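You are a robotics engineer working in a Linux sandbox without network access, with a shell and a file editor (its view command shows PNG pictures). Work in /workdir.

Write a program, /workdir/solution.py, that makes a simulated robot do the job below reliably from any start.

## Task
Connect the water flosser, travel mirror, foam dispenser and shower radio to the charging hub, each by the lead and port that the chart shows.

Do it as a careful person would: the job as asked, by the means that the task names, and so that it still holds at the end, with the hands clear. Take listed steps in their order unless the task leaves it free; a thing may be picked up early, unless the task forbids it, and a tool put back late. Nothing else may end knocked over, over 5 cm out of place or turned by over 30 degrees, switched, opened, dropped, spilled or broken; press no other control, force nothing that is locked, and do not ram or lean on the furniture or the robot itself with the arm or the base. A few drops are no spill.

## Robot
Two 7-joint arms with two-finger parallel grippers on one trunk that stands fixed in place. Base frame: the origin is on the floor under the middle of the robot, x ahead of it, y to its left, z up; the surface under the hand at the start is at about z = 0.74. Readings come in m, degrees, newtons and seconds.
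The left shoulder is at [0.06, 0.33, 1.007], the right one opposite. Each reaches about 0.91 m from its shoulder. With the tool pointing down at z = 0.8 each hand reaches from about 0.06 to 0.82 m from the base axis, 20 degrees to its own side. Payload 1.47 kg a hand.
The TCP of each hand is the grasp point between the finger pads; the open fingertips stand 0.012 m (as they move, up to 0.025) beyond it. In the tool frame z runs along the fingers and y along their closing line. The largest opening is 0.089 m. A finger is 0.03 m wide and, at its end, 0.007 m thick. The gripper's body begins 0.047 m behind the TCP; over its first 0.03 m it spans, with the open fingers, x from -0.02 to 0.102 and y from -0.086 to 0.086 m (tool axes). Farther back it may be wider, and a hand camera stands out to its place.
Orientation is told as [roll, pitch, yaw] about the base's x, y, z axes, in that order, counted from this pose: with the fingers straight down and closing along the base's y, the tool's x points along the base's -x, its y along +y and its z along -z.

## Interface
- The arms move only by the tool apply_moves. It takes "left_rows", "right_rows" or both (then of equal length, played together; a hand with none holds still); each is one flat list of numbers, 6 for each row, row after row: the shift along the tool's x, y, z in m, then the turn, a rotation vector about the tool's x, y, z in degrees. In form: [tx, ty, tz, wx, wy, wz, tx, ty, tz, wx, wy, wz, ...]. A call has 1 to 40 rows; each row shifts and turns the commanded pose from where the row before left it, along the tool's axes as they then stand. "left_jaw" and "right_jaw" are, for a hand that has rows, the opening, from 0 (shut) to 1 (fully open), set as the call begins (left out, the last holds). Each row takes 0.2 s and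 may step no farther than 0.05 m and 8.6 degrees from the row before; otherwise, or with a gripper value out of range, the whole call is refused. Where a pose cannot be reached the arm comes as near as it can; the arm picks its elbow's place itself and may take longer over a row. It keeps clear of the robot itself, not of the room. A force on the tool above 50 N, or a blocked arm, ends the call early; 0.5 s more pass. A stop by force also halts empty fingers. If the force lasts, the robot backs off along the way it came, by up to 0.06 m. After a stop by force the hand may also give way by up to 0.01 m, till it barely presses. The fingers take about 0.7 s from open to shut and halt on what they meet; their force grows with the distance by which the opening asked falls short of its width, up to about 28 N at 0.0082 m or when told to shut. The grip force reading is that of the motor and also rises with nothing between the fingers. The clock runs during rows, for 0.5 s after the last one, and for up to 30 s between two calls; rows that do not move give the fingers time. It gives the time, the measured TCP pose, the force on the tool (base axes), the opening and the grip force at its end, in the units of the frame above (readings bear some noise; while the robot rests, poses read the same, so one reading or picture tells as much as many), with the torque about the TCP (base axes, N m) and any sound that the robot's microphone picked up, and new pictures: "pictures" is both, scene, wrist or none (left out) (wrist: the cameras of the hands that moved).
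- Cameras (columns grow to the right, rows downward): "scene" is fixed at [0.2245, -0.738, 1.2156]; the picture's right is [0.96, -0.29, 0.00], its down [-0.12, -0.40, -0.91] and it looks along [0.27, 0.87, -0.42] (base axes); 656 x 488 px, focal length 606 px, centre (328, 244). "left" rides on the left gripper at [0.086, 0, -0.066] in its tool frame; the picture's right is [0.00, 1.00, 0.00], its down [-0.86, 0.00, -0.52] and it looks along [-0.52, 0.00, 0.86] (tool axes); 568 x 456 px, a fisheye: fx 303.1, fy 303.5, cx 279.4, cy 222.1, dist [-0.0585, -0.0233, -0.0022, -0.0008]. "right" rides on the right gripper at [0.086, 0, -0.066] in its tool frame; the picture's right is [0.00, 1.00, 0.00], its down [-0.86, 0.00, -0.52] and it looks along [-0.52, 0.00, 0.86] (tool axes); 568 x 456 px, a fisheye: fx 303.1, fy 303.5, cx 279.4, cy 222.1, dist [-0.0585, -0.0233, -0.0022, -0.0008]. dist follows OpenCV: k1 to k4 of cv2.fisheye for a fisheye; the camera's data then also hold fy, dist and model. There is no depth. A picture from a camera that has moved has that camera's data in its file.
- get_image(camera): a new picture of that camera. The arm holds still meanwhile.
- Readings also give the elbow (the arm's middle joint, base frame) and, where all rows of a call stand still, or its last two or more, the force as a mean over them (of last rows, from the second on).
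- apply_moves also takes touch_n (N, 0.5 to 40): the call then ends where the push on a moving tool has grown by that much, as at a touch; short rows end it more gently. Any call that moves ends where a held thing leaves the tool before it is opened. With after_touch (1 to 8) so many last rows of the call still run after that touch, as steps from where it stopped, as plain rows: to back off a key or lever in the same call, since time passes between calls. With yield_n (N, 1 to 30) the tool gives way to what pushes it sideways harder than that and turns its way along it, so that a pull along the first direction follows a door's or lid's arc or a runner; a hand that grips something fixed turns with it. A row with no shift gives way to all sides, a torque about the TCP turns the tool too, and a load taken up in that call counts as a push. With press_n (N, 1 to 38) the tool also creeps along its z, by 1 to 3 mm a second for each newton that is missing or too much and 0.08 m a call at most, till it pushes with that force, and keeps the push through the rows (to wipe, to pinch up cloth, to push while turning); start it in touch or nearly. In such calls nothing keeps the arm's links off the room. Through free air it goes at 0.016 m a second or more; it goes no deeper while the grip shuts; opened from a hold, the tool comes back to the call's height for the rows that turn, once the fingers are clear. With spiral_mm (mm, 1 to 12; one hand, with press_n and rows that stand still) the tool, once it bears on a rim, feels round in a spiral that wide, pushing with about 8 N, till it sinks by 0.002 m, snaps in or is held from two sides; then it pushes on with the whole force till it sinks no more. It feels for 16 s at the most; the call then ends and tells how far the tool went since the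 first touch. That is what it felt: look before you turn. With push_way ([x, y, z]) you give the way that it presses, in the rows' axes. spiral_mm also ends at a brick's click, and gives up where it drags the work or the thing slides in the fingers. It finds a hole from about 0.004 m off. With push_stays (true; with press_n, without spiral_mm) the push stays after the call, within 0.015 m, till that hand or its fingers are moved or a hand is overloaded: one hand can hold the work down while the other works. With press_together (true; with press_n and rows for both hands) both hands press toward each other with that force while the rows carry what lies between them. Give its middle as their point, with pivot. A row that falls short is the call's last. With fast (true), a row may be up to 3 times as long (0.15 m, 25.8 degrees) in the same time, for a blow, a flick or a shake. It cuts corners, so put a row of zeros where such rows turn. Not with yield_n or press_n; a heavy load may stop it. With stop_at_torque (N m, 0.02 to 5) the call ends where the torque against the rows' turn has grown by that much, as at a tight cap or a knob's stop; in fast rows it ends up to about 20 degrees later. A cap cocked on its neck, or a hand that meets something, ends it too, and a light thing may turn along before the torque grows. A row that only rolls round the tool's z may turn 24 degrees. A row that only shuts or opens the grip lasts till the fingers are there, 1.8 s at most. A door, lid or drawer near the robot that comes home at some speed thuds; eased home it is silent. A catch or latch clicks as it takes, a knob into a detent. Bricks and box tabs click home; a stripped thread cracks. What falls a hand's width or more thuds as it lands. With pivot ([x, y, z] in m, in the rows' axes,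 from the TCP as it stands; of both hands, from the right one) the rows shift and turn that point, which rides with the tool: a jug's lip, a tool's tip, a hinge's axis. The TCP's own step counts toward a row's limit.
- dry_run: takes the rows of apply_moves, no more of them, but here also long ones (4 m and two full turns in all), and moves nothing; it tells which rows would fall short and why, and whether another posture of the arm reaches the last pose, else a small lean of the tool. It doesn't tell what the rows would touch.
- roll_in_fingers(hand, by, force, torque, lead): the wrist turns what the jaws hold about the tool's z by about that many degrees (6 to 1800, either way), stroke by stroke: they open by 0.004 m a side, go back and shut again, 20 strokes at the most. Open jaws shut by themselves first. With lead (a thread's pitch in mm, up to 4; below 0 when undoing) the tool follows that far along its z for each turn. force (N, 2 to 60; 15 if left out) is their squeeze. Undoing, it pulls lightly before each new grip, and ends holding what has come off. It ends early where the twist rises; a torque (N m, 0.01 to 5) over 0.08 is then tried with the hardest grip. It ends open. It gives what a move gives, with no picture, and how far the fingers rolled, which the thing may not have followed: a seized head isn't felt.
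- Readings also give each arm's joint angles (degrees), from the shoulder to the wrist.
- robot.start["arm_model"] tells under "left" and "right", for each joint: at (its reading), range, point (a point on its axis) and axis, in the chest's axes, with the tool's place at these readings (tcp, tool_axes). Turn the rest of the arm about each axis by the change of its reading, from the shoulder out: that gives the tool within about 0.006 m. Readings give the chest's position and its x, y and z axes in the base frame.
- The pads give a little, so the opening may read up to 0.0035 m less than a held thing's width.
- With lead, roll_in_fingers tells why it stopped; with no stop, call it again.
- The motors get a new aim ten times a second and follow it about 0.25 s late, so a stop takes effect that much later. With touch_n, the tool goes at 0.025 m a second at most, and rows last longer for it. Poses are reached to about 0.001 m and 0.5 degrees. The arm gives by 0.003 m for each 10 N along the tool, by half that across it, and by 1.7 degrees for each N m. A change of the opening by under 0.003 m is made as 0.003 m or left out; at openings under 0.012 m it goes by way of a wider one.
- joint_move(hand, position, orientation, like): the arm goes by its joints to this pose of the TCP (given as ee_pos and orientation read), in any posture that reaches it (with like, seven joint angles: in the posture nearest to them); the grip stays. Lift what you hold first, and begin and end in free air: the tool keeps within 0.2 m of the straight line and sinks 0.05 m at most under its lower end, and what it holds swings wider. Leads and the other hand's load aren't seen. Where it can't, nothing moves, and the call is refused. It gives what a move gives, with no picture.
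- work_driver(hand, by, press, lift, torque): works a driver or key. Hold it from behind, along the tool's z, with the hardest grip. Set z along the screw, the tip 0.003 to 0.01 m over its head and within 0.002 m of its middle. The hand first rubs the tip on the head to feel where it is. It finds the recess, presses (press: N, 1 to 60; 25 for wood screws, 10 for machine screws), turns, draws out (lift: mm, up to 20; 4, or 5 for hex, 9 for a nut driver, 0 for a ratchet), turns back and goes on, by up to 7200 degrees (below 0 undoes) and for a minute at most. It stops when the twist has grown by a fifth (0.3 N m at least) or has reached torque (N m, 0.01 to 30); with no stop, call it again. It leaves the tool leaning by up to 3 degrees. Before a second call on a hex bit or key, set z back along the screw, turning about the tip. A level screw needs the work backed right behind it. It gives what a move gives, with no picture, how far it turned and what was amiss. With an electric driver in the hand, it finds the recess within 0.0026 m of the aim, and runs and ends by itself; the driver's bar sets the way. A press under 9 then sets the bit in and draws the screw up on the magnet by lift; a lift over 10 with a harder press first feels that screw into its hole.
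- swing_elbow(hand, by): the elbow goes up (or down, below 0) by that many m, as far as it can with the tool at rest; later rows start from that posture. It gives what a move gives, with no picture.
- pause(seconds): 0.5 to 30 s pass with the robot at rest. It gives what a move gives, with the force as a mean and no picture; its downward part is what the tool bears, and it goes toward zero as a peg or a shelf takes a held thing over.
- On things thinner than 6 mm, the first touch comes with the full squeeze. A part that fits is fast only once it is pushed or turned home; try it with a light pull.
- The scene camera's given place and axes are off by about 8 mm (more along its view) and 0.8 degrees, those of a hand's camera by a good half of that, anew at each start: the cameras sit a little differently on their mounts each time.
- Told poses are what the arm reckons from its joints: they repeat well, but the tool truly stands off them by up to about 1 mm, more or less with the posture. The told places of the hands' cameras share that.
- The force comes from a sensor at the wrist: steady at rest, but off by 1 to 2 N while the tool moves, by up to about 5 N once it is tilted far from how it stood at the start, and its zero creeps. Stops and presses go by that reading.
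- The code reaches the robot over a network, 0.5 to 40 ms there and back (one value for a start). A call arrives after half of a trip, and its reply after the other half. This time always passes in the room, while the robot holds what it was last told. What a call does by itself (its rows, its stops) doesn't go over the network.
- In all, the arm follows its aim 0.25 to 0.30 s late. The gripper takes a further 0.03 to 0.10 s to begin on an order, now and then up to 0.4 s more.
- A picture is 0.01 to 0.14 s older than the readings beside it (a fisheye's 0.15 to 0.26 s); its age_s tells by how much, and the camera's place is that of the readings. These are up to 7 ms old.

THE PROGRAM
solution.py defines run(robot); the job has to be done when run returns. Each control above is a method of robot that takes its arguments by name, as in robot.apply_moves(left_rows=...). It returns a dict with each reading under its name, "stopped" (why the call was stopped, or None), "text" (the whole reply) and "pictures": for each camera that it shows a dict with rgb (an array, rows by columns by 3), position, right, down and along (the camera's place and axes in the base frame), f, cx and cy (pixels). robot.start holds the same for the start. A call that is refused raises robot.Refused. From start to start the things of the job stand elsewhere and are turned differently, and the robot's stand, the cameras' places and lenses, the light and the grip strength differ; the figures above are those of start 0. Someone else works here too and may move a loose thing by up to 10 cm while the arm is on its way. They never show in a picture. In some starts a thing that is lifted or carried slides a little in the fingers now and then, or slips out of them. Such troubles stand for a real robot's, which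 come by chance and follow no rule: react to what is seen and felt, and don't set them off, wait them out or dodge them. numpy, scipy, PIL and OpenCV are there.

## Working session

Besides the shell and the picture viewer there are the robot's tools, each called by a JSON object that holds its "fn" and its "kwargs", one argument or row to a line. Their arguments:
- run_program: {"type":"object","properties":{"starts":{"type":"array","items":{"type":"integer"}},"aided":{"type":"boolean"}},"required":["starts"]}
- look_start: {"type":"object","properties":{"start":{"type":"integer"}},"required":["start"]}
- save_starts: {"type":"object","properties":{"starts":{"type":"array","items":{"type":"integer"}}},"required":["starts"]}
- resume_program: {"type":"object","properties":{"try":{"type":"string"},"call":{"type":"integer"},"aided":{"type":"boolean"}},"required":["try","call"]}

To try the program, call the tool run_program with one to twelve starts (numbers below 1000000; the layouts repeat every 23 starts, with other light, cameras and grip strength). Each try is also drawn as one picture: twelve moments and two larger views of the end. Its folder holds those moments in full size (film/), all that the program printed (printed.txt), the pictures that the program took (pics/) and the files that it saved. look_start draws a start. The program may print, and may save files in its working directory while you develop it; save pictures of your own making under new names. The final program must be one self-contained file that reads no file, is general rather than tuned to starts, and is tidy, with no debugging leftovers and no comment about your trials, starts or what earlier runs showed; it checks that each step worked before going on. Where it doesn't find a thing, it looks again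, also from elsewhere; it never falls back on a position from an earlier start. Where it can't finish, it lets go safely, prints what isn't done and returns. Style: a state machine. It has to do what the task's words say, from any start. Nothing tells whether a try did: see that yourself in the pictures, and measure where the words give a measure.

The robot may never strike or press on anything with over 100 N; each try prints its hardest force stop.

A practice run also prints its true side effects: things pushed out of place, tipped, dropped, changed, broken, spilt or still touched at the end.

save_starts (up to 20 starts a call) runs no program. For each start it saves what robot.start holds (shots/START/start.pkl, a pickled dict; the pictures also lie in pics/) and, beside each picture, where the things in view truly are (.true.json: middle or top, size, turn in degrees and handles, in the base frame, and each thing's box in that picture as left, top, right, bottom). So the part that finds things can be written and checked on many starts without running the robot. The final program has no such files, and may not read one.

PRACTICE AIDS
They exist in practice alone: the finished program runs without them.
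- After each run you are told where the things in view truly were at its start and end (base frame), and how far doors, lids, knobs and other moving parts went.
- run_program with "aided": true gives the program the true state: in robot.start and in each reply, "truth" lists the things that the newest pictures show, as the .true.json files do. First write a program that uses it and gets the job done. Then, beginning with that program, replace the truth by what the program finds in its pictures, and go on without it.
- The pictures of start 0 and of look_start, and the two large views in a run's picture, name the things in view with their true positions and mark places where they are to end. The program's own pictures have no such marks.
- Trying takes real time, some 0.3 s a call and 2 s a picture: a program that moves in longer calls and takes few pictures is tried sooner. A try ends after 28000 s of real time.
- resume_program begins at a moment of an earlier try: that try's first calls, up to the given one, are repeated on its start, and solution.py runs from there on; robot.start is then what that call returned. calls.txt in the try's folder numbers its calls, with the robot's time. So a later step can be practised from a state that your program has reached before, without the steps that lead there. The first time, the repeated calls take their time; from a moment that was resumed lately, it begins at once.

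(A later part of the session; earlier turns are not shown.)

```bash
cd /workdir; cat dev/p2_see.py
```

```text
# ------------------------------------------------------------------ the faces of the hub and the devices

# Strokes in millimetres, to the right of and down from the socket's middle, as one faces it.
DIGITS = {1: [[(-3.8, 10.8), (0.5, 9.0), (0.5, 19.8)], [(-3.8, 19.9), (4.4, 19.9)]],
          2: [[(-3.7, 11), (-2, 9.2), (1.5, 9.2), (3.3, 11.5), (2, 14.5), (-3.7, 19.8), (4, 19.8)]],
          3: [[(-3.8, 10.8), (-1.5, 9.1), (1.5, 9.2), (3, 11.3), (-0.5, 14), (3.3, 16.3), (2.5, 19.2), (-1, 19.8),
               (-4, 18.3)]],
          4: [[(2, 20), (2, 8.8), (-4.5, 17.5), (4.7, 17.5)]]}
FIVE_VOLTS = [[(-3.8, 11.5), (-8, 11.5), (-8.2, 14.7), (-5, 14.3), (-3.7, 16.3), (-5.5, 18.7), (-8.5, 18)],
              [(2, 11.3), (5.3, 18.6), (8.7, 11.3)]]
MARKS_ABOVE, MARKS_BELOW = 9, 22


@dataclass
class Face:
    """The middle of a socket, or of the hub's row of ports, and the heading into it."""
    middle: np.ndarray
    yaw: float
    score: float = 0.0

    def socket(self, offset):
        return self.middle + offset * leftward(self.yaw)


def drawn_marks(is_hub):
    """What a face's sockets and lettering look like in log-brightness, at one pixel a millimetre."""
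    half, fine = (68 if is_hub else 18), 8
    canvas = np.zeros(((MARKS_ABOVE + MARKS_BELOW + 1) * fine, (2 * half + 1) * fine), np.float32)

    def stroke(points, middle, value, width):
        pixels = (np.array(points) + [middle + half + 0.5, MARKS_ABOVE + 0.5]) * fine - 0.5
        cv2.polylines(canvas, [np.round(pixels * 2).astype(np.int32)], False, value, round(width * fine), shift=1)

    if is_hub:
        for port, offset in PORT_OFFSETS.items():
            stroke([(-4.5, 0), (4.5, 0)], -1000 * offset, -0.45, 6.0)
            stroke([(-7, -3.4), (7, -3.4), (7, 3.4), (-7, 3.4), (-7, -3.4)], -1000 * offset, 0.8, 1.0)
            for line in DIGITS[port]:
                stroke(line, -1000 * offset, 1.1, 2.4)
    else:
        stroke([(0, 0), (0, 0)], 0, -1.4, 6.6)
        for line in FIVE_VOLTS:
            stroke(line, 0, -0.9, 1.7)
    return cv2.resize(canvas, None, fx=1 / fine, fy=1 / fine, interpolation=cv2.INTER_AREA)


class FaceFinder:
    """Looks for the hub's or a device's marks in a scene by correlating them with a drawing."""

    SLACK = 6

    def __init__(self, scene, is_hub):
        self.scene, self.view, self.is_hub = scene, scene.view, is_hub
        self.marks = drawn_marks(is_hub)
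        self.grey = np.log(scene.view.rgb.mean(2) + 8)
        leads = ndimage.binary_dilation(sum(scene.leads.values()) > 0.3, iterations=3)
        self.usable = (scene.clear & ~(leads & is_hub)).astype(np.float32)

    def scores(self, middle, yaw, span):
        """The correlation for shifts down (rows) and to the right (columns), in millimetres."""
        sight = middle - self.view.place
        pixel = 1000 * np.linalg.norm(sight) / self.view.focal[0]
        slant = max(sight @ ahead(yaw) / np.linalg.norm(sight), 0.3)
        marks = cv2.GaussianBlur(self.marks, (0, 0), sigmaX=0.8 * pixel, sigmaY=0.8 * pixel / slant)
        rows, columns = marks.shape
        corner = middle + 0.001 * ((columns // 2 + span) * leftward(yaw) + (MARKS_ABOVE + self.SLACK) * Z)
        points = grid(corner, -0.001 * leftward(yaw), -0.001 * Z, columns + 2 * span, rows + 2 * self.SLACK)
        grey, usable = np.moveaxis(self.view.sample(np.dstack([self.grey, self.usable]), points), -1, 0)
        grey = (grey - grey.mean()) * usable
        level = np.ones_like(marks)

        def total(image, weights):
            return cv2.matchTemplate(np.ascontiguousarray(image), weights, cv2.TM_CCORR)

        count = total(usable, level) + 1e-3
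        grey_sum, marks_sum = total(grey, level), total(usable, marks)
        marks_spread = np.maximum(total(usable, marks * marks) - marks_sum ** 2 / count, 1e-6)
        grey_spread = np.maximum(total(grey * grey, level) - grey_sum ** 2 / count, 0) + 0.05 * marks_spread
        shown = marks_spread / np.sum((marks - marks.mean()) ** 2)
        match = (total(grey, marks) - grey_sum * marks_sum / count) / np.sqrt(grey_spread * marks_spread)
        return match * np.clip(shown / (0.22 if self.is_hub else 0.9), 0, 1)

    def face_at(self, middle, yaw, scores, row, column):
        down, right = row - self.SLACK, column - scores.shape[1] // 2
        if 0 < row < scores.shape[0] - 1:
            down += peak_offset(*scores[row - 1:row + 2, column])
        if 0 < column < scores.shape[1] - 1:
            right += peak_offset(*scores[row, column - 1:column + 2])
        seen = middle - 0.001 * (right * leftward(yaw) + down * Z)
        return Face(self.view.lowered_to(seen, middle[2]), yaw, float(scores[row, column]))

    def near(self, face, span=12, turns=(0.0,)):
        """The best match close to a supposed face."""
        for _ in range(2):
            found = []
            for turn in turns:
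                scores = self.scores(face.middle, face.yaw + turn, span)
                found.append(self.face_at(face.middle, face.yaw + turn, scores,
                                          *np.unravel_index(scores.argmax(), scores.shape)))
            face, span, turns = max(found, key=lambda each: each.score), 4, [turn / 4 for turn in turns]
        return face

    def everywhere(self):
        """Matches on the table ahead of the camera, the best first."""
        turns = np.arange(-18.0, 18.1, 3.0) if self.is_hub else (-12.0, 0.0, 12.0)
        found = []
        for reach in np.arange(0.11, 0.43, 0.012):
            middle = at_height(self.view.place + reach * X, TABLE + SOCKET_HEIGHT)
            scores = self.scores(middle, 0.0, int(800 * reach))
            peaks = (scores == ndimage.maximum_filter(scores, (13, 21))) & (scores > 0.3)
            found += [self.face_at(middle, 0.0, scores, *peak) for peak in np.argwhere(peaks)]
        distinct = []
        for face in sorted(found, key=lambda each: -each.score):
            if all(np.linalg.norm(face.middle - other.middle) > 0.015 for other in distinct):
                distinct.append(face)
        return sorted((self.near(face, turns=turns) for face in distinct[:12]), key=lambda each: -each.score)

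    def owner(self, face):
        """The name of the thing whose colour this face has, or None."""
        beside = [face.socket(offset) for offset in (-0.030, -0.024, -0.012, -0.004, 0.004, 0.012, 0.024, 0.030)]
        points = np.array(beside)[None] + np.array([0.006, 0.009])[:, None, None] * Z
        usable = self.view.sample(self.usable, points) > 0.9
        if usable.sum() < 4:
            return None
        dark = np.median(self.view.sample(self.view.rgb, points)[usable].max(-1)) < 0.53 * self.scene.white.max()
        colour = np.median(self.view.sample(self.scene.chroma, points)[usable], axis=0)
        if self.is_hub:
            return HUB if dark else None
        misses = {name: np.linalg.norm(colour - known) / (0.06 + 0.25 * np.linalg.norm(known))
                  for name, known in DEVICE_COLOURS.items()}
        name = min(misses, key=misses.get)
        return name if misses[name] < 1 else None


def faces_in(scene):
    """The best match for each thing that the scene shows."""
    faces = {}
    for is_hub in (True, False):
        finder = FaceFinder(scene, is_hub)
        for face in finder.everywhere():
            faces.setdefault(finder.owner(face), face)
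    faces.pop(None, None)
    return faces


# ------------------------------------------------------------------ the chart

def best_order(evidence):
    """From evidence[row][name]: the greatest sum that gives each row a name of its own."""
    return np.max([sum(row[name] for row, name in zip(evidence, names)) for names in permutations(evidence[0])], axis=0)


def read_chart(view, hub):
    """The chart's lines as (port, lead colour, device), or None where they are not plain to see.

    Its rows run from port 1 down to port 4; each shows a line in its lead's colour that ends in
    a label of its device's colour.
    """
    step, down = 0.0015, frame(0.0, 15.0) @ -Z
    corner = np.array([hub.middle[0] + 0.17, view.place[1] + 0.39, TABLE + 0.20]) - 0.17 * down
    points = grid(corner, -step * Y, step * down, 520, 220)
    flat = view.sample(view.rgb, points)
    brightness = flat.mean(2)
    colours = chroma(flat) - chroma(np.median(flat[brightness >= np.percentile(brightness, 93)], axis=0))
    colours *= (brightness > 0.3 * brightness.max())[..., None]
    best = None
    for pitch in np.arange(18.0, 29.1, 1.0):
        stripe = cv2.blur(colours, (round(3 * pitch), 3))
        stripe -= 0.5 * (np.roll(stripe, 6, 0) + np.roll(stripe, -6, 0))
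        patch = cv2.blur(colours, (round(2.2 * pitch), round(0.5 * pitch)))
        lines, labels = {}, {}
        for name, (a, b) in LEAD_COLOURS.items():
            along, across = stripe @ np.array([a, b], np.float32), stripe @ np.array([-b, a], np.float32)
            lines[name] = np.minimum((along - 1.5 * np.abs(across)) / (a * a + b * b), 0.3) / 0.3
        for name, known in DEVICE_COLOURS.items():
            miss = np.linalg.norm(patch - np.array(known, np.float32), axis=-1) / (0.1 + 0.4 * np.linalg.norm(known))
            labels[name] = np.maximum(1 - miss, -0.5)

        def by_rows(maps, right, lower):
            return [{name: np.roll(each, (-round((row + lower) * pitch), -round(right * pitch)), (0, 1))
                     for name, each in maps.items()} for row in (-1.5, -0.5, 0.5, 1.5)]

        line_rows = by_rows({name: ndimage.maximum_filter1d(each, 5, 0) for name, each in lines.items()}, -1.8, 0.12)
        label_rows = by_rows(labels, 1.75, 0.0)
        total = best_order(line_rows) + best_order(label_rows)
        spot = np.unravel_index(total.argmax(), total.shape)
        if best is None or total[spot] > best[0]:
            best = total[spot], [[{name: each[spot] for name, each in row.items()} for row in rows]
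                                 for rows in (line_rows, label_rows)]
    leads, devices = ([max(row, key=row.get) for row in rows if max(row.values()) > 0.25] for rows in best[1])
    if len(set(leads)) < 4 or len(set(devices)) < 4:
        return None
    return list(zip(PORT_OFFSETS, leads, devices))


# ------------------------------------------------------------------ the plugs

@dataclass
class Plug:
    """The middle of a plug's body, the heading of its tip, and how well a picture bears it out."""
    kind: str
    middle: np.ndarray
    yaw: float
    score: float = 0.0

    def points(self, local):
        return self.middle + np.asarray(local) @ frame(self.yaw).T

    def shifted(self, forward, left=0.0):
        return replace(self, middle=self.points([forward, left, 0.0]), score=0.0)

    def solids(self):
        """The body and the sleeve round the cable behind it."""
        length, width, height = BODY_LENGTH / 2, BODY_WIDTH[self.kind] / 2, BODY_HEIGHT[self.kind] / 2
        rim = [(np.cos(angle), np.sin(angle)) for angle in np.arange(8) * np.pi / 4]
        body = np.concatenate([box((-1, 1), (-1, 1), (-1, 1)) * ([length, width, height] - BEVEL[self.kind] * (1 - axis))
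                               for axis in (X, Y, Z)])
        sleeve = [(x, radius * y, radius * z) for x, radius in ((-length, 0.0033), (-length - 0.016, 0.0021))
                  for y, z in rim]
        return self.points(body), self.points(sleeve)


def lying(kind, place, yaw):
    return Plug(kind, at_height(place, TABLE + BODY_HEIGHT[kind] / 2), yaw)


class PlugFitter:
    """Fits a plug's silhouette to the pixels of one colour round a place."""

    def __init__(self, scene, colour, place):
        self.view = scene.view
        radius = 0.036 * self.view.focal[0] / np.linalg.norm(place - self.view.place)
        rows, columns = np.indices(scene.clear.shape)
        column, row = self.view.project(place)
        inside = np.hypot(columns - column, rows - row) < radius
        self.pixels = np.stack([columns[inside], rows[inside]], 1).astype(np.float32)
        self.own, self.known = scene.leads[colour][inside], (scene.clear & ~scene.hidden(colour))[inside]

    def depth_inside(self, plug):
        """How far each pixel lies inside the plug's silhouette; below 0 outside."""
        depths = []
        for solid in plug.solids():
            hull = cv2.convexHull(self.view.project(solid).astype(np.float32))[:, 0]
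            normals = (np.roll(hull, -1, 0) - hull)[:, ::-1] * np.float32([-1, 1])
            normals /= np.linalg.norm(normals, axis=1)[:, None] + 1e-9
            depths.append((normals @ self.pixels.T - np.sum(normals * hull, 1)[:, None]).min(0))
        return np.maximum(*depths)

    def misses(self, plug):
        return (np.clip(0.27 + self.depth_inside(plug) / 2.5, 0, 1) - self.own) * self.known

    def cost(self, plug):
        return np.sum(self.misses(plug) ** 2)

    def fit(self, make, count):
        """The best of the plugs that `make` gives for `count` changes in millimetres or degrees."""
        if not len(self.pixels):
            return make(np.zeros(count))
        start = np.ones(count)
        changes = least_squares(lambda shifted: self.misses(make(shifted - start)), start, diff_step=0.05,
                                max_nfev=15, ftol=1e-3).x - start
        plug = make(changes)
        depth = self.depth_inside(plug)
        band = 0.004 * self.view.focal[0] / np.linalg.norm(plug.middle - self.view.place)
        inner, rim = (depth > 0.5) & self.known, (depth < -1) & (depth > -1 - band) & self.known
        if inner.any() and rim.any():
            shown = min(1.0, inner.sum() / (0.5 * (depth > 0.5).sum()))
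            plug.score = float(shown * (self.own[inner].mean() - self.own[rim].mean()))
        return plug

    def along(self, plug):
        """The best fit of a plug that is known but for its place along its own axis."""
        return self.fit(lambda change: plug.shifted(0.001 * change[0]), 1)

    def heading_any_way(self, starts):
        """The best fit at the height of these plugs, begun from the likeliest of them and from its reverse."""
        start = min(starts, key=self.cost)
        turned = [each for each in starts if abs(wrapped(each.yaw - start.yaw + 180)) < 1]
        fits = [self.fit(lambda change: Plug(each.kind, each.middle + 0.001 * np.r_[change[:2], 0.0],
                                             each.yaw + 3 * change[2]), 3) for each in [start, *turned]]
        return min(fits, key=self.cost)

    def on_table(self, place, kinds):
        """The lying plug of one of these kinds that best explains the pixels."""
        return min((self.heading_any_way([lying(kind, place, yaw) for yaw in range(-180, 180, 15)]) for kind in kinds),
                   key=self.cost)


def loose_plugs(scene, colour, kinds, last_x):
    """The plugs of one colour that lie on the table, up to the x given."""
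    view, step = scene.view, 0.0015
    corner = np.array([last_x - 0.42, view.place[1] - 0.36, TABLE + 0.005])
    points = grid(corner, step * Y, step * X, 480, 280)
    own, hidden = (cv2.GaussianBlur(view.sample(image, points), (0, 0), 0.005 / step)
                   for image in (scene.leads[colour], scene.hidden(colour).astype(np.float32)))
    mass = own / np.maximum(1 - hidden, 0.55)
    peaks = np.argwhere((mass == ndimage.maximum_filter(mass, 17)) & (mass > 0.47))
    plugs = []
    for peak in sorted(peaks, key=lambda each: -mass[tuple(each)])[:6]:
        place = points[tuple(peak)]
        plug = PlugFitter(scene, colour, place).on_table(place, kinds)
        new = all(np.linalg.norm(plug.middle - other.middle) > 0.012 for other in plugs)
        if new and plug.score > 0.55 and plug.middle[0] < last_x:
            plugs.append(plug)
    return plugs


def raised_plug(scenes, colour, expected):
    """The plug that two scenes, taken side by side, both show at a socket's height; or None."""
    step = 0.0015
    points = grid(expected.middle - 0.11 * (X + Y), step * Y, step * X, 147, 95)
    shown = np.min([scene.view.sample(scene.leads[colour], points) for scene in scenes], axis=0)
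    mass = cv2.GaussianBlur(shown, (0, 0), 0.005 / step)
    mass *= (mass > 0.35) * (mass == ndimage.maximum_filter(mass, 17))
    for place in sorted(points[mass > 0], key=lambda each: np.linalg.norm(each - expected.middle))[:1]:
        starts = [Plug(expected.kind, place, yaw) for yaw in range(-60, 61, 15)]
        one, other = (PlugFitter(scene, colour, place).heading_any_way(starts) for scene in scenes)
        if min(one.score, other.score) > 0.45 and np.linalg.norm(one.middle - other.middle) < 0.007:
            return Plug(expected.kind, (one.middle + other.middle) / 2, (one.yaw + other.yaw) / 2)
    return None


def blank_out(scenes, colour, plug):
    """Takes a plug out of what the scenes show of its lead."""
    for scene in scenes:
        silhouette = np.any([scene.view.outline(solid) for solid in plug.solids()], axis=0)
        scene.leads[colour][ndimage.binary_dilation(silhouette, iterations=3)] = 0.0


# ------------------------------------------------------------------ maps of the table

CELL = 0.002
MAP_CORNER = np.array([0.30, -0.60, TABLE])
MAP_SHAPE = (240, 600)


def cell_of(points):
    """The row and the column of the map for each point."""
    return np.round((np.asarray(points) - MAP_CORNER)[..., :2] / CELL).astype(np.int32)


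def lead_maps(scenes):
    """For each lead, the cells that it lies in or hangs over: one scene shows it there, and none rules it out."""
    cells = grid(MAP_CORNER, CELL * Y, CELL * X, *MAP_SHAPE[::-1])
    votes = []
    for scene in scenes:
        shown = np.dstack(list(scene.leads.values())) > 0.15
        ruled_out = ~ndimage.maximum_filter(scene.possible, (2, 2, 1))
        votes.append((shown - 3.0 * ruled_out).astype(np.float32))
    taken = np.any([sum(scene.view.sample(vote, cells + height * Z) for scene, vote in zip(scenes, votes)) > 0.5
                    for height in np.arange(0.002, 0.029, 0.004)], axis=0)
    return dict(zip(LEAD_COLOURS, np.moveaxis(taken, -1, 0)))


def loop_map(one_end, other_end, filled):
    """The cells that a lead will lie in once its plugs stand at these places; if `filled`, also those within."""
    middle, half = (one_end + other_end) / 2, np.linalg.norm(one_end - other_end) / 2
    depth = np.interp(half, [0.05, 0.13, 0.18], [0.182, 0.135, 0.08])
    bend, angles = min(half, depth - 0.015), np.linspace(0, np.pi, 21)[:, None]
    arc = middle + (one_end - middle) * np.cos(angles) - (depth - bend + bend * np.sin(angles)) * X
    line, cells = cell_of([one_end, *arc, other_end])[:, ::-1].copy(), np.zeros(MAP_SHAPE, np.uint8)
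    cv2.polylines(cells, [line], False, 1, 2)
    return (cv2.fillPoly(cells, [line], 1) if filled else cells) > 0


def taken_round(cells, places, yaw, along, across):
    """For each place, how many cells are taken in a strip to either side of its heading."""
    lateral = np.arange(across[0] + CELL / 2, across[1], CELL)
    strips = box(np.arange(along[0] + CELL / 2, along[1], CELL), np.r_[lateral, -lateral], [0.0]) @ frame(yaw).T
    index = np.clip(cell_of(np.asarray(places)[..., None, :] + strips), 0, np.array(MAP_SHAPE) - 1)
    return cells[index[..., 0], index[..., 1]].sum(-1)
```

```bash
cd /workdir; sed -n 1,380p dev/p3_job.py
```

```text
# ------------------------------------------------------------------ the arms

LEAN = -15.0
FINGERS_AHEAD = 0.020
GRASP_HEIGHT = 0.029
FINGER_ROOM = 0.011
DRAG_HEIGHT = 0.003
CARRY_HEIGHT = 0.05
TRAVEL_HEIGHT = TABLE + 0.09


class Setback(Exception):
    """A step did not go as meant."""


def leaning(yaw):
    """The tool's axes for work at the table: pointing down and a little ahead."""
    return attitude(0.0, LEAN, yaw)


class Arm:
    """One arm: its readings, its camera, and moves that are given in the base frame."""

    def __init__(self, robot, name):
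        self.robot, self.name, self.side = robot, name, SIDE[name]
        self.reply = robot.start
        self.mount = None
        self.unfolded = self.parked = False

    def reading(self, name):
        return np.array(self.reply[f"{self.name}_{name}"], float)

    @property
    def tcp(self):
        return self.reading("ee_pos")

    @property
    def tool(self):
        return attitude(*self.reading("orientation"))

    @property
    def yaw(self):
        return float(self.reading("orientation")[2])

    @property
    def opening(self):
        return float(self.reading("gripper_width"))

    def rows(self, poses, step, turn):
        """The rows that lead through the poses in straight lines."""
        tcp, tool, rows = self.tcp, self.tool, []
        for next_tcp, next_tool in poses:
            twist = Rotation.from_matrix(tool.T @ next_tool).as_rotvec(degrees=True)
            count = int(np.ceil(max(np.linalg.norm(next_tcp - tcp) / step, np.linalg.norm(twist) / turn, 1)))
            for index in range(count):
                axes = tool @ Rotation.from_rotvec(twist * index / count, degrees=True).as_matrix()
                rows.append([*axes.T @ (next_tcp - tcp) / count, *twist / count])
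            tcp, tool = next_tcp, next_tool
        return rows

    def play(self, rows, opening=None, **options):
        """Runs the rows and tells whether all of them ran."""
        self.parked = False
        if opening is not None:
            options[f"{self.name}_jaw"] = min(opening / FULL_OPENING, 1.0)
        for first in range(0, len(rows), 40):
            options[f"{self.name}_rows"] = np.ravel(rows[first:first + 40]).astype(float).tolist()
            self.reply = self.robot.apply_moves(**options)
            if self.reply["stopped"] or "out of reach" in self.reply["text"]:
                return False
        return True

    def rest(self, opening=None, rows=4):
        self.play([[0.0] * 6] * rows, opening)

    def move(self, *poses, opening=None, step=0.04, **options):
        if not self.play(self.rows(poses, step, 7.0), opening, **options):
            raise Setback(f"the {self.name} arm was held up on its way")

    def shift(self, by, **options):
        self.move((self.tcp + by, self.tool), **options)

    def settle(self, tcp, tool):
        """Takes up what the last move has left of the way to a pose, and comes to rest there."""
        self.play(self.rows([(tcp, tool)], 0.004, 2.0) + [[0.0] * 6] * 3)

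    def feel(self, by, force, step):
        """Moves on till the tool touches something, and tells whether it did."""
        self.play(self.rows([(self.tcp + by, self.tool)], step, 7.0), touch_n=force)
        return bool(self.reply["stopped"])

    def reaches(self, *poses):
        rows = np.ravel(self.rows(poses, 1.0, 180.0)).astype(float).tolist()
        return "every row is in reach" in self.robot.dry_run(**{f"{self.name}_rows": rows})["text"]

    def look(self):
        self.rest()
        picture = self.robot.get_image(camera=self.name)["pictures"][self.name]
        return View(picture, self.tcp, self.tool, self.opening, np.zeros(6) if self.mount is None else self.mount)

    def take_posture(self, x, y, z, pitch, joints):
        self.reply = self.robot.joint_move(hand=self.name, position=[x, self.side * y, z],
                                           orientation=[0.0, pitch, 0.0], like=joints)

    def park(self):
        """Goes aside, into a posture with the elbow outward from which the table is in easy reach."""
        if self.parked:
            return
        if self.tcp[2] < TABLE + 0.19:
            self.play(self.rows([(at_height(self.tcp, max(self.tcp[2], TRAVEL_HEIGHT)), self.tool),
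                                 (np.array([min(self.tcp[0], 0.53), self.tcp[1], TABLE + 0.22]), self.tool)], 0.04, 7.0))
        if self.tcp[2] < TRAVEL_HEIGHT + 0.02:
            raise Setback(f"the {self.name} hand could not be lifted clear")
        if not self.unfolded:
            self.take_posture(0.56, 0.20, 1.05, 0.0, [-51, 25, 80, 93, -25, 83, -148])
        self.take_posture(0.46, 0.42, 1.0, LEAN, [-120, 53, 122, 135, -49, 70, -155])
        self.unfolded = self.parked = True

    def calibrate(self):
        """Finds the camera's place on its mount from pictures of the fingers against the room."""
        results = []
        for y, pitch in ((0.42, -55.0), (0.48, -65.0), (0.30, -30.0)):
            self.move((np.array([0.44, self.side * y, 1.08]), attitude(pitch=pitch)), opening=FULL_OPENING)
            wide = self.look()
            self.rest(0.4 * FULL_OPENING)
            results.append(calibrate([wide, self.look()]))
            if results[-1][1] < 0.3:
                break
        self.mount = min(results, key=lambda result: result[1])[0]

    def press(self, yaw, force):
        """Pushes a held plug ahead till it clicks or the push has reached `force`, eases off, and tells if it clicked.

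        Each of the small steps also turns the tool back by what the wrist has given, and yields sideways.
        """
        zero, tcp, tool = self.reading("wrist_force"), self.tcp, self.tool
        load, ordered, clicked = np.zeros(3), np.zeros(6), False
        for _ in range(18):
            step = frame(yaw) @ [0.003, *np.clip(0.00018 * load[1:], -0.0008, 0.0008)]
            rows = self.rows([(self.tcp + step, leaning(yaw))], 0.02, 7.0)
            went = self.play(rows + [[0.0] * 6] * 3)
            ordered += np.sum(rows, axis=0)
            load, clicked = frame(yaw).T @ (self.reading("wrist_force") - zero), "snap" in self.reply["text"]
            if not went:
                return clicked
            if clicked or -load[0] > force:
                break
        done = np.r_[tool.T @ (self.tcp - tcp), Rotation.from_matrix(tool.T @ self.tool).as_rotvec(degrees=True)]
        self.play([(done - ordered) / 4] * 4 + [[0.0] * 6] * 3)
        return clicked


# ------------------------------------------------------------------ the job

GOOD_HOLDS = (0.011, 0.014)
DRAGGING_HOLDS = (0.020, 0.028, 0.038, 0.050, 0.002, 0.062)
FINGER_SPAN = (-0.012, 0.022)
FEW_CELLS = 3
SNAG = 3.0
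FACE_SCORE = 0.62
MOST_TRIES = 8
MOST_MOVES = 3
MOST_SETBACKS = 30


class State(Enum):
    PLAN = auto()
    PREPARE = auto()
    SURVEY = auto()
    READ_CHART = auto()
    SEAT = auto()
    TAKE_STOCK = auto()
    RECHECK = auto()
    AIM = auto()
    GRASP = auto()
    CARRY = auto()
    INSERT = auto()
    LAY_DOWN = auto()
    PUSH_HOME = auto()
    FINISH = auto()
    END = auto()


@dataclass(eq=False)
class Connection:
    """One end of a lead and the socket that it belongs in."""
    colour: str
    kind: str
    owner: str
    offset: float
    label: str
    tries: int = 0
    moves: int = 0
    entered: bool = False
    home: bool = False
    checked: bool = False
    first_seen: np.ndarray = None
    loose: Plug = None


class Job:
    def __init__(self, robot):
        self.robot = robot
        self.arms = [Arm(robot, name) for name in SIDE]
        self.faces, self.seated, self.connections = {}, set(), []
        self.surveys = self.setbacks = 0
        self.rail_yaw = None
        self.scenes, self.maps = [], {}
        self.arm = self.connection = self.wish = None
        self.grasp_yaw = self.grasp_z = self.hold = 0.0
        self.holding = self.may_lift = self.bound_for_socket = False

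    def run(self):
        state = State.PLAN
        while state is not State.END:
            try:
                state = getattr(self, state.name.lower())()
            except (Setback, self.robot.Refused) as setback:
                print(f"Setback: {setback}")
                state = self.recover(state)

    def recover(self, state):
        self.setbacks += 1
        if state is State.FINISH:
            return State.END
        if self.holding:
            return State.LAY_DOWN
        return State.PLAN if self.setbacks < MOST_SETBACKS else State.FINISH

    # ---- helpers

    def lane(self):
        """The x up to which a hand can pass along the row of things."""
        return min((face.middle[0] for face in self.faces.values()), default=0.62) - 0.05

    def take(self, arm):
        """Sets both arms aside, so that this one starts its work from a good posture."""
        for each in self.arms:
            each.park()
        self.arm = arm
        return arm

    def arm_for(self, point):
        return max(self.arms, key=lambda arm: arm.side * point[1])

    def travel(self, arm, tcp, tool, opening):
        """Takes the empty hand to a pose, over the leads and in front of the things."""
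        start = at_height(arm.tcp, max(arm.tcp[2], TRAVEL_HEIGHT))
        poses = [(start, arm.tool)] if start[2] > arm.tcp[2] + 0.002 else []
        if poses:
            arm.move(*poses)
        lane = [np.array([min(point[0], self.lane()), point[1], max(point[2], TRAVEL_HEIGHT)]) for point in (start, tcp)]
        arm.move((lane[0], arm.tool), (lane[1], tool), (tcp, tool), opening=opening)

    def viewpoint(self, face, offset=0.0):
        return face.socket(offset) - 0.05 * X + 0.075 * Z, leaning(0.0)

    def measure(self, arm, name, offset=0.0):
        """Looks at a face from close by; where it is not there, it is forgotten."""
        face = self.faces[name]
        plugs = [each for each in self.connections if each.owner == name and each.entered]
        turns = np.arange(-6.0, 6.1, 2.0) if name == HUB and not plugs else (0.0,)
        for change in (0 * X, 0.025 * (Y + Z) - 0.02 * X, 0.025 * (Z - Y) - 0.02 * X):
            tcp, tool = self.viewpoint(face, offset)
            self.travel(arm, tcp + change, tool, 0.053)
            finder = FaceFinder(Scene(arm.look()), name == HUB)
            seen = finder.near(face, 45, turns)
            as_expected = np.all(np.abs(seen.middle - face.middle) < [0.009, 0.005, 1.0])
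            if seen.score > (0.45 if as_expected else FACE_SCORE) and finder.owner(seen) == name:
                return seen, finder.view
        for connection in plugs:
            seen = self.face_behind(arm, connection)
            if seen:
                return seen, finder.view
        del self.faces[name]
        self.seated.discard(name)
        self.surveys = 0
        raise Setback(f"the {name} is not where it was")

    def face_behind(self, arm, connection):
        """The face that a plug would be home in, if it stands at a socket's height; else None."""
        expected, scenes = self.plugged(connection), []
        for side in (arm.side, -arm.side):
            self.travel(arm, expected.middle - 0.04 * X + 0.045 * side * Y + 0.11 * Z, leaning(0.0), FULL_OPENING)
            scenes.append(Scene(arm.look()))
        plug = raised_plug(scenes, connection.colour, expected)
        return plug and Face(plug.shifted(BODY_LENGTH / 2 + 0.001, -connection.offset).middle, plug.yaw)

    def measure_seated(self, arm, name, offset=0.0):
        """Measures a face whose x is known by touch; one that has left the rail is to be seated anew."""
        seen, view = self.measure(arm, name, offset)
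        face = self.faces[name]
        spot = seen.socket(offset)
        if abs(spot[0] - face.socket(offset)[0]) > 0.009 or (name == HUB and abs(seen.yaw - face.yaw) > 3.0):
            self.faces[name] = seen
            self.seated.discard(name)
            raise Setback(f"the {name} does not stand against the rail")
        spot = view.place + (spot - view.place) * (face.socket(offset)[0] - view.place[0]) / (spot[0] - view.place[0])
        face.middle[1] += spot[1] - face.socket(offset)[1]

    def plugged(self, connection):
        """The plug as it stands when it is home."""
        face = self.faces[connection.owner]
        return Plug(connection.kind, face.socket(connection.offset), face.yaw).shifted(-BODY_LENGTH / 2 - 0.001)

    def ends(self, colour):
        """The two connections of a lead, the hub's first."""
        return [each for each in self.connections if each.colour == colour]

    def let_go(self):
        self.holding = False
        for connection in self.connections:
            connection.checked = False
        self.arm.rest(BODY_WIDTH[self.connection.kind] + 0.009, rows=2)
        self.arm.shift(0.03 * Z, step=0.015)

    # ---- states

    def plan(self):
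        if any(arm.mount is None for arm in self.arms):
            return State.PREPARE
        if len(self.faces) <= len(DEVICE_COLOURS) and self.surveys < 3:
            return State.SURVEY
        if HUB not in self.faces:
            return State.FINISH
        if not self.connections:
            return State.READ_CHART
        return State.SEAT if set(self.faces) - self.seated else State.TAKE_STOCK

    def prepare(self):
        for arm in sorted(self.arms, key=lambda each: abs(each.tcp[1]), reverse=self.setbacks % 2 == 0):
            arm.park()
        for arm in self.arms:
            if arm.mount is None:
                arm.calibrate()
        return State.PLAN

    def survey(self):
        """Looks along the row for the things that are missing, from other places each time."""
        places = ((0.28, 0.05), (0.40, 0.16), (0.34, 0.22, 0.10))[self.surveys]
        distance = (0.10, 0.07, 0.16)[self.surveys]
        self.surveys += 1
        known = set(self.faces)
        for arm in self.arms:
            self.take(arm)
            for y in places:
                x = min(self.lane() - distance, 0.55)
                self.travel(arm, np.array([x, arm.side * y, TABLE + 0.205]), attitude(pitch=-35.0), FULL_OPENING)
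                for name, face in faces_in(Scene(arm.look())).items():
                    if name not in known and face.score > (self.faces[name].score if name in self.faces else FACE_SCORE):
                        self.faces[name] = face
        return State.PLAN

    def read_chart(self):
        hub = self.faces[HUB]
        arm = self.take(self.arm_for(hub.middle))
        for back, aside, z, pitch in ((0.12, 0.0, 1.0, -58.0), (0.14, 0.05, 1.08, -45.0), (0.14, -0.05, 1.08, -45.0)):
            self.travel(arm, at_height(hub.middle - back * X + aside * Y, z), attitude(pitch=pitch), FULL_OPENING)
            lines = read_chart(arm.look(), hub)
            if lines:
                break
        else:
            raise Setback("the chart could not be read")
        for port, colour, device in lines:
            print(f"Chart: port {port}, {colour} lead, {device}")
            self.connections += [Connection(colour, "flat", HUB, PORT_OFFSETS[port], f"{colour} lead to port {port}"),
                                 Connection(colour, "round", device, 0.0, f"{colour} lead to the {device}")]
        return State.PLAN

    def seat(self):
        """Pushes a thing back against the rail with two fingers, which also feel where its face is."""
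        name = next(each for each in (HUB, *DEVICE_COLOURS) if each in self.faces and each not in self.seated)
        arm = self.take(self.arm_for(self.faces[name].middle))
        face = self.faces[name] = self.measure(arm, name)[0]
        start = face.middle - (FINGERS_AHEAD + 0.022) * X + (0.022 if name == HUB else 0.017) * Z
        arm.move((start + 0.04 * Z, leaning(0.0)), opening=0.062 if name == HUB else 0.049)
        arm.move((start, leaning(0.0)), step=0.005, touch_n=5)
        for _ in range(8):
```

```bash
cd /workdir; sed -n 380,720p dev/p3_job.py; cat dev/harness.py
```

```text
        for _ in range(8):
            before = arm.tcp[0]
            if not arm.feel(0.15 * X, 15, 0.002):
                raise Setback(f"the {name} met no rail")
            if arm.tcp[0] < before + 0.0007:
                break
        face.middle[0] = arm.tcp[0] + FINGERS_AHEAD
        face.yaw = face.yaw if self.rail_yaw is None else self.rail_yaw
        arm.shift(-0.02 * X)
        seen = self.measure(arm, name)[0]
        if abs(seen.middle[0] - face.middle[0]) > 0.009:
            raise Setback(f"the {name} is not where the fingers felt it")
        if self.rail_yaw is None:
            self.rail_yaw = face.yaw = seen.yaw
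        face.middle[1] = seen.middle[1]
        self.seated.add(name)
        return State.PLAN

    def look_over_table(self, back, aside):
        scenes = []
        for arm in self.arms:
            arm.park()
        for arm in self.arms:
            tcp = np.array([self.faces[HUB].middle[0] - back, arm.side * aside, TABLE + 0.20])
            arm.move((tcp, attitude()), opening=FULL_OPENING)
            scenes.append(Scene(arm.look()))
        return scenes

    def nearest_scene(self, point):
        return min(self.scenes, key=lambda scene: np.linalg.norm(scene.view.place - point))

    def looks_unchanged(self, connection):
        """Whether the pictures show a plug in its socket, as they did when it had just gone in."""
        expected = self.plugged(connection)
        fitter = PlugFitter(self.nearest_scene(expected.middle), connection.colour, expected.middle)
        plug = fitter.fit(lambda change: expected.shifted(*0.001 * change), 2)
        offset = (plug.middle - expected.middle)[:2]
        if connection.first_seen is None:
            connection.first_seen = offset
        unmoved = np.all(np.abs(offset - connection.first_seen) < [0.003, 0.005])
        return plug.score > 0.45 and np.linalg.norm(offset) < 0.009 and unmoved

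    def find_loose(self, scenes):
        """Notes where the scenes show the plugs that are not in a socket."""
        for colour in LEAD_COLOURS:
            waiting = [each for each in self.ends(colour) if not each.entered]
            kinds, last_x = [each.kind for each in waiting], self.faces[HUB].middle[0] - 0.006
            seen = sorted(((np.linalg.norm(plug.middle - scene.view.place) - 0.5 * plug.score, plug)
                           for scene in scenes if kinds for plug in loose_plugs(scene, colour, kinds, last_x)),
                          key=lambda each: each[0])
            for connection in self.ends(colour):
                connection.loose = next((plug for _, plug in seen if plug.kind == connection.kind), None)

    def foreign(self, colour):
        """The cells that the leads of other colours take."""
        return np.any([cells for name, cells in self.maps.items() if name != colour], axis=0)

    def covered(self, connection):
        """Whether a cable lies on a loose plug, which would take it along when lifted."""
        plug, half = connection.loose, BODY_WIDTH[connection.kind] / 2
        span = (-BODY_LENGTH / 2, BODY_LENGTH / 2 + TIP_LENGTH[plug.kind] + 0.004)
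        return taken_round(self.foreign(None), plug.middle, plug.yaw, span, (0.0, half + 0.002)) > FEW_CELLS

    def future(self, colour, other):
        """The cells in which a plug of the lead `other` would be trapped once the lead `colour` is connected."""
        if any(each.owner not in self.faces for each in self.ends(colour) + self.ends(other)):
            return np.zeros(MAP_SHAPE, bool)
        ends, other_ends = ([self.plugged(each).middle for each in self.ends(name)] for name in (colour, other))
        apart = (ends[1] - ends[0]) @ (other_ends[1] - other_ends[0]) < 0
        return loop_map(*ends, filled=apart)

    def out_of_line(self, connection, places):
        """By how much a plug at these places would lie too far toward its lead's other end, or too far from it."""
        other = next(each for each in self.ends(connection.colour) if each is not connection)
        if other.owner not in self.faces:
            return np.zeros(np.shape(places)[:-1])
        socket = self.plugged(other).middle
        way = np.sign(self.plugged(connection).middle[1] - socket[1])
        now = socket if other.loose is None else other.loose.middle
        limit = way * now[1] if connection.owner == HUB else max(way * now[1], way * socket[1])
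        return np.maximum(limit + 0.05 - way * places[..., 1], 0) + np.maximum(np.linalg.norm(places - now, axis=-1) - 0.3, 0)

    def in_the_way_of(self, connection):
        """The loose plugs that this connection's lead would come to lie on."""
        found = []
        for other in self.connections:
            if other is connection or other.loose is None or other.owner not in self.faces or other.moves >= MOST_MOVES:
                continue
            if other.colour == connection.colour:
                port, socket = (self.plugged(each).middle[1] for each in (connection, other))
                trapped = connection.owner == HUB and (other.loose.middle[1] - port) * np.sign(socket - port) < 0.042
            else:
                trapped = taken_round(self.future(connection.colour, other.colour), other.loose.middle, other.loose.yaw,
                                      (-0.026, 0.030), (0.0, 0.024)) > FEW_CELLS
            if trapped:
                found.append(other)
        return found

    def rank(self, connection):
        """Sorts plugs: those that lie clear first, and of these the ones whose lead will trap the fewest others."""
        plug, ends = connection.loose, self.ends(connection.colour)
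        crowded = taken_round(self.foreign(connection.colour), plug.middle, plug.yaw, (-0.024, 0.028), (0.0, 0.02))
        early = connection is not ends[0] and not ends[0].entered
        span = np.ptp([self.plugged(each).middle[1] for each in ends if each.owner in self.faces])
        return (connection.tries // 4, early, crowded > 4 * FEW_CELLS, not any(each.entered for each in ends),
                len(self.in_the_way_of(connection)), span)

    def take_stock(self):
        """Checks the plugs that are in, and picks the next one to plug in or to move out of the way."""
        self.scenes = self.look_over_table(0.12, 0.22)
        possible = [each for each in self.connections if each.owner in self.faces]
        for self.connection in (each for each in possible if each.entered):
            if not self.connection.checked and not (self.connection.home and self.looks_unchanged(self.connection)):
                return State.RECHECK
            if not self.connection.home and self.connection.tries < MOST_TRIES:
                self.connection.tries += 1
                return State.PUSH_HOME
        waiting = [each for each in possible if not each.entered and each.tries < MOST_TRIES]
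        if not waiting:
            return State.FINISH
        self.find_loose(self.scenes)
        for back, aside in ((0.22, 0.20), (0.12, 0.40), (0.22, 0.38)):
            if not any(each.loose for each in waiting):
                self.scenes += self.look_over_table(back, aside)
                self.find_loose(self.scenes[-2:])
        if not any(each.loose for each in waiting):
            for connection in waiting:
                connection.tries += 4
            raise Setback("no plug that is still needed is in sight")
        self.maps = lead_maps(self.scenes[-2:])
        self.connection = min((each for each in waiting if each.loose), key=self.rank)
        in_the_way = self.in_the_way_of(self.connection)
        if in_the_way:
            self.connection = min(in_the_way, key=lambda each: each.moves)
            self.connection.moves += 1
        else:
            self.connection.tries += 1
        self.choose_arm(to_socket=not in_the_way)
        return State.AIM if self.bound_for_socket else State.GRASP

    def recheck(self):
        """Looks closely at a plug that may have come out of its socket, or moved along with it."""
        connection, known = self.connection, self.faces[self.connection.owner]
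        connection.checked, connection.first_seen = True, None
        seen = self.face_behind(self.take(self.arm_for(known.socket(connection.offset))), connection)
        if seen is None:
            connection.entered = connection.home = False
            return State.PLAN
        short, aside, _ = frame(known.yaw).T @ (known.socket(connection.offset) - seen.socket(connection.offset))
        if not -0.005 < short < 0.012 or abs(aside) > 0.005 or abs(seen.yaw - known.yaw) > 10:
            self.faces[connection.owner] = seen
            self.seated.discard(connection.owner)
        connection.home = connection.home and short < 0.003 and connection.owner in self.seated
        return State.PLAN

    def yaws_for(self, plug):
        """Headings for the hand: the plug's own, then straighter ones; none swings the gripper into a thing."""
        room = self.faces[HUB].middle[0] + 0.015 - plug.shifted(-GOOD_HOLDS[0]).middle[0]
        own = wrapped(plug.yaw) if abs(wrapped(plug.yaw)) < 120 else wrapped(plug.yaw + 180)
        yaws = [*np.arange(own, 0.0, -8.0 * np.sign(own) or 1.0), 0.0]
        return [yaw for yaw in yaws if 0.086 * abs(ahead(yaw)[1]) + 0.012 < room or yaw == 0]

    def choose_arm(self, to_socket):
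        """Picks the arm that can take the plug most squarely and, if any can, also bring it to its socket."""
        face, plug = self.faces[self.connection.owner], self.connection.loose
        grasp = at_height(plug.shifted(-GOOD_HOLDS[0]).middle, TABLE + GRASP_HEIGHT)
        socket = face.socket(self.connection.offset) + 0.024 * Z
        self.wish = plug.middle
        for self.bound_for_socket in (to_socket, False):
            options = []
            for arm, yaw in product(self.arms, self.yaws_for(plug)):
                poses = [(grasp + 0.06 * Z, leaning(yaw)), (grasp, leaning(yaw)), (grasp + 0.05 * Z, leaning(yaw))]
                if self.bound_for_socket:
                    poses = [self.viewpoint(face, self.connection.offset), *poses, (socket - 0.005 * X, leaning(face.yaw))]
                if all(arm is not option[1] for option in options) and arm.reaches(*poses):
                    awkward = max(abs(wrapped(yaw - plug.yaw)) - 8, 0) / 40 - arm.side * (grasp[1] + socket[1])
                    options.append((awkward, arm, yaw))
            if options:
                _, self.arm, self.grasp_yaw = min(options, key=lambda option: option[0])
                next(arm for arm in self.arms if arm is not self.arm).park()
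                return
            self.wish = plug.middle + np.clip(socket[1] - plug.middle[1], -0.12, 0.12) * Y
        raise Setback(f"the plug of the {self.connection.label} is out of reach")

    def aim(self):
        self.measure_seated(self.arm, self.connection.owner, self.connection.offset)
        return State.GRASP

    def best_hold(self, yaw, opening):
        """How far behind the plug's middle the fingers can come down clear of cables, and the place for that."""
        plug, colour = self.connection.loose, self.connection.colour
        holds = GOOD_HOLDS + DRAGGING_HOLDS
        places = [plug.middle - hold * ahead(yaw if hold in GOOD_HOLDS else plug.yaw) for hold in holds]
        met = taken_round(self.foreign(colour), places, yaw, FINGER_SPAN, (0.0, opening / 2 + 0.008))
        met += taken_round(self.maps[colour], places, yaw, FINGER_SPAN, (opening / 2 - 0.003, opening / 2 + 0.008))
        met += [1000 * (place[0] > self.faces[HUB].middle[0] - FINGERS_AHEAD - 0.008) for place in places]
        choice = int(np.argmin(np.maximum(met, 2 * FEW_CELLS)))
        return holds[choice], at_height(places[choice], TABLE + GRASP_HEIGHT)

    def grasp(self):
        """Takes the plug by its body; where a cable is in the way, by any part that it can be dragged by."""
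        arm, connection, before = self.arm, self.connection, self.connection.loose
        above = at_height(before.shifted(-GOOD_HOLDS[0]).middle, TRAVEL_HEIGHT)
        self.travel(arm, above, leaning(self.grasp_yaw), BODY_WIDTH[before.kind] + FINGER_ROOM)
        scenes = [Scene(arm.look()), *self.scenes[-2:]]
        plug = PlugFitter(scenes[0], connection.colour, before.middle).on_table(before.middle, [connection.kind])
        if plug.score < 0.5 or np.linalg.norm(plug.middle - before.middle) > 0.015:
            raise Setback(f"the plug of the {connection.label} is not where it was")
        connection.loose = plug
        blank_out(scenes, connection.colour, plug)
        self.maps = lead_maps(scenes)
        skew = wrapped(self.grasp_yaw - plug.yaw)
        yaw = plug.yaw if abs(skew) < 4 else self.grasp_yaw
        opening = BODY_WIDTH[plug.kind] + FINGER_ROOM + 0.025 * abs(ahead(yaw - plug.yaw)[1])
        self.hold, place = self.best_hold(yaw, opening)

        arm.move((place + 0.035 * Z, leaning(yaw)), opening=opening)
        arm.settle(place + 0.035 * Z, leaning(yaw))
        if not arm.feel(-0.029 * Z, 3, 0.004) and not arm.feel(-0.013 * Z, 3, 0.001):
            raise Setback("the fingers did not feel the table")
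        arm.shift(0.0008 * Z)
        arm.rest(0.0, rows=3)
        self.grasp_z = arm.tcp[2]
        if arm.opening < 0.002:
            self.let_go()
            raise Setback(f"the fingers missed the {connection.label}")
        self.holding, self.may_lift = True, False
        arm.shift(DRAG_HEIGHT * Z)
        clear = self.hold in GOOD_HOLDS and self.grasp_z < place[2] + 0.003 and not self.covered(connection)
        self.may_lift = clear and abs(skew) < 90 and self.holds_well()
        return State.CARRY if self.may_lift and self.bound_for_socket else State.LAY_DOWN

    def holds_well(self):
        """Whether the fingers hold the plug's body alone, and at the right place."""
        arm, kind = self.arm, self.connection.kind
        if abs(arm.opening - BODY_WIDTH[kind]) > 0.0018:
            return False
        height = TABLE + BODY_HEIGHT[kind] / 2 + arm.tcp[2] - self.grasp_z
        expected = Plug(kind, at_height(arm.tcp, height), arm.yaw).shifted(self.hold - 0.002)
        seen = PlugFitter(Scene(arm.look()), self.connection.colour, expected.middle).along(expected)
        return seen.score > 0.4 and np.linalg.norm(seen.middle - expected.middle) < 0.0055

    def carry(self):
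        arm, connection = self.arm, self.connection
        plugged = self.plugged(connection)
        level = self.grasp_z + SOCKET_HEIGHT - BODY_HEIGHT[connection.kind] / 2
        front = at_height(plugged.shifted(-GOOD_HOLDS[-1] - TIP_LENGTH[connection.kind] - 0.004).middle, level)
        tool = leaning(plugged.yaw)
        before = at_height(front - 0.015 * ahead(plugged.yaw), self.grasp_z + CARRY_HEIGHT)
        arm.move((at_height(arm.tcp, before[2]), arm.tool), (before, tool), (front, tool), step=0.005, touch_n=SNAG)
        arm.settle(front, tool)
        self.wish = plugged.middle - 0.07 * X
        if not self.holds_well():
            raise Setback(f"the plug of the {connection.label} has shifted in the fingers")
        return State.INSERT

    def insert(self):
        """Pushes the plug in till it clicks; if it does not, feels round for the socket and pushes again."""
        arm, connection = self.arm, self.connection
        yaw = self.faces[connection.owner].yaw
        clicked = arm.press(yaw, 35.0)
        if not clicked:
            arm.play([[0.0] * 6] * 5, press_n=12, spiral_mm=6, push_way=(arm.tool.T @ ahead(yaw)).tolist())
            clicked = "snap" in arm.reply["text"] or arm.press(yaw, 28.0)
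        connection.entered, connection.home, connection.first_seen = True, clicked, None
        self.let_go()
        return State.PLAN

    def lay_down(self):
        """Puts the plug down at a free place, turned toward the sockets; from under a cable it is drawn out low."""
        arm = self.arm
        try:
            if arm.opening > 0.002:
                yaw = float(np.clip(arm.yaw, -10.0, 10.0))
                spot = self.free_spot(yaw)
                height = max(arm.tcp[2], self.grasp_z + (CARRY_HEIGHT if self.may_lift else DRAG_HEIGHT))
                arm.move((at_height(arm.tcp, height), arm.tool), (at_height(spot, height), leaning(yaw)),
                         step=0.005, touch_n=SNAG)
        except Setback as setback:
            print(f"Setback: {setback}")
        for _ in range(3):
            if arm.opening < 0.002 or not arm.feel((self.grasp_z - arm.tcp[2]) * Z, 4, 0.004):
                break
        self.let_go()
        return State.PLAN

    def free_spot(self, yaw):
        """A place for the TCP, in reach, at which the plug lies clear of the leads, as they are and will be."""
        arm, connection = self.arm, self.connection
        steps = np.arange(-0.12, 0.121, 0.008)
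        spots = at_height(self.wish, TABLE) + box(steps, steps, [0.0])
        distance = self.faces[HUB].middle[0] - spots[:, 0]
        spots = spots[(distance > 0.065) & (distance < 0.22)]
        tcps = spots - self.hold * ahead(yaw)
        now = self.foreign(connection.colour)
        later = np.any([now] + [self.future(colour, connection.colour) for colour in LEAD_COLOURS
                                if colour != connection.colour and not all(each.entered for each in self.ends(colour))], 0)
        costs = np.linalg.norm(spots - self.wish, axis=1) + 3 * self.out_of_line(connection, spots)
        for cells in (now, later):
            costs += 0.0015 * np.minimum(taken_round(cells, spots, yaw, (-0.034, 0.040), (0.0, 0.028)), 80)
        if not self.may_lift:
            way = arm.tcp + np.linspace(0.0, 1.0, 11)[:, None, None] * (tcps - arm.tcp)
            met = taken_round(now, way, arm.yaw, FINGER_SPAN, (0.0, 0.016))
            sweeping = np.maximum.accumulate(np.clip((met - met[0]) / 20, 0, 1)).mean(0)
            costs += 6 * sweeping * np.linalg.norm((tcps - arm.tcp)[:, :2], axis=1)
        for index in np.argsort(costs)[:40]:
            if arm.reaches((at_height(tcps[index], self.grasp_z), leaning(yaw))):
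                return tcps[index]
        return arm.tcp

    def push_home(self):
        """Pushes a plug that stands in its socket from behind, with the fingers shut on its sleeve."""
        connection = self.connection
        plugged = self.plugged(connection)
        arm = self.take(self.arm_for(plugged.middle))
        behind = plugged.shifted(-BODY_LENGTH / 2 - FINGERS_AHEAD - 0.009).middle + 0.018 * Z
        self.travel(arm, at_height(behind, TRAVEL_HEIGHT), leaning(plugged.yaw), 0.022)
        arm.move((behind, leaning(plugged.yaw)), step=0.005, touch_n=4)
        arm.rest(0.007)
        clicked = arm.press(plugged.yaw, 36.0)
        short = (plugged.middle - arm.tcp) @ ahead(plugged.yaw) - BODY_LENGTH / 2 - FINGERS_AHEAD
        connection.home = clicked or abs(short) < 0.002
        self.let_go()
        return State.PLAN

    def finish(self):
        undone = [connection.label for connection in self.connections if not connection.home]
        if not self.connections:
            print("Not done: nothing is connected, as the hub or the chart was not made out.")
        elif undone:
            print("Not done: " + "; ".join(undone) + ".")
        else:
            print("Done: all four leads are plugged in at both ends.")
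        for arm in self.arms:
            arm.park()
        return State.END


def run(robot):
    Job(robot).run()


# ---- development harness
import pickle, inspect, time, os, traceback
class Proxy:
    def __init__(s, robot):
        s._r = robot; s.start = robot.start; s.Refused = robot.Refused; s.log = []; s.last = robot.start; s.out = open('out.txt', 'w'); s.job = None; s.T = {}
    def __getattr__(s, name):
        f = getattr(s._r, name)
        def g(**kw):
            st = [x.function for x in inspect.stack(0)[1:9]]; st = st[:st.index('run')] if 'run' in st else st
            tag = '.'.join(reversed([x for x in st if x not in ('play', 'look', '<lambda>')]))
            c = s.job.connection; tag += f' {c.colour} {c.kind}' if c else ''
            r = f(**kw)
            if name == 'get_image':
                import cv2
                r2 = {k: v for k, v in r.items() if k != 'text'}
                s.log.append((tag, kw['camera'], r2, {k: v for k, v in s.last.items() if k not in ('pictures', 'truth', 'text')}))
                s.T.update({x['name']: x for x in r.get('truth', [])})
                t = s.T.get(f'{c.colour} {c.kind} plug') if c else None
                print('   PIC', len(s.log) - 1, tag, kw['camera'], t and (t['centre'], t['yaw'] + 90, t['tilt']), file=s.out, flush=True)
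            elif name == 'dry_run':
                if 'every row' not in r['text']: print('   dry', tag, list(kw)[0][:5], r['text'][:60].replace('\n', ' '), file=s.out, flush=True)
            else:
                s.last = r; h = kw.get('hand') or ('left' if 'left_rows' in kw else 'right')
                extra = [x[:110] for x in r['text'].split('\n') if x.startswith(('heard', 'the ')) or 'out of reach' in x]
                print(r['time'], tag, h[0], r[h + '_ee_pos'], r[h + '_orientation'], 'F', r[h + '_wrist_force'], 'w', r[h + '_gripper_width'], (r['stopped'] or '')[:90], extra or '', file=s.out, flush=True)
            return r
        return g
def run(robot):
    p = Proxy(robot); job = Job(p); p.job = job; t0 = time.time()
    for st in State:
        n = st.name.lower()
        if hasattr(job, n):
            def wrap(f, n=n):
                def run():
                    if n != 'plan': print('==', n, job.connection and (job.connection.label, job.connection.tries, job.connection.moves) + ((round(job.hold * 1000), 'lift' if job.may_lift else 'low') if n == 'lay_down' else ()), file=p.out, flush=True)
                    try: return f()
                    except Exception as e: print('!!', repr(e), file=p.out, flush=True); raise
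                return run
            setattr(job, n, wrap(getattr(job, n)))
    global print
    import builtins
    def print(*a, **k):
        if 'file' in k or not str(a[0]).startswith('Chart') and (job.setbacks < 5 or not str(a[0]).startswith('Setback')): builtins.print(*a, **k)
    try: job.run()
    except Exception: builtins.print(traceback.format_exc()[-900:])
    finally:
        builtins.print('faces', {n: (f.middle.round(4).tolist(), round(float(f.yaw), 1)) for n, f in job.faces.items()}, 'real', time.time() - t0, file=p.out, flush=True)
        builtins.print('tries', [c.tries for c in job.connections], 'setbacks', job.setbacks, 'real', round(time.time() - t0))
        pickle.dump(p.log, open('log.pkl', 'wb'))
        if all(a.mount is not None for a in job.arms): pickle.dump({a.name: (a.mount, 0) for a in job.arms}, open('mounts.pkl', 'wb'))
```

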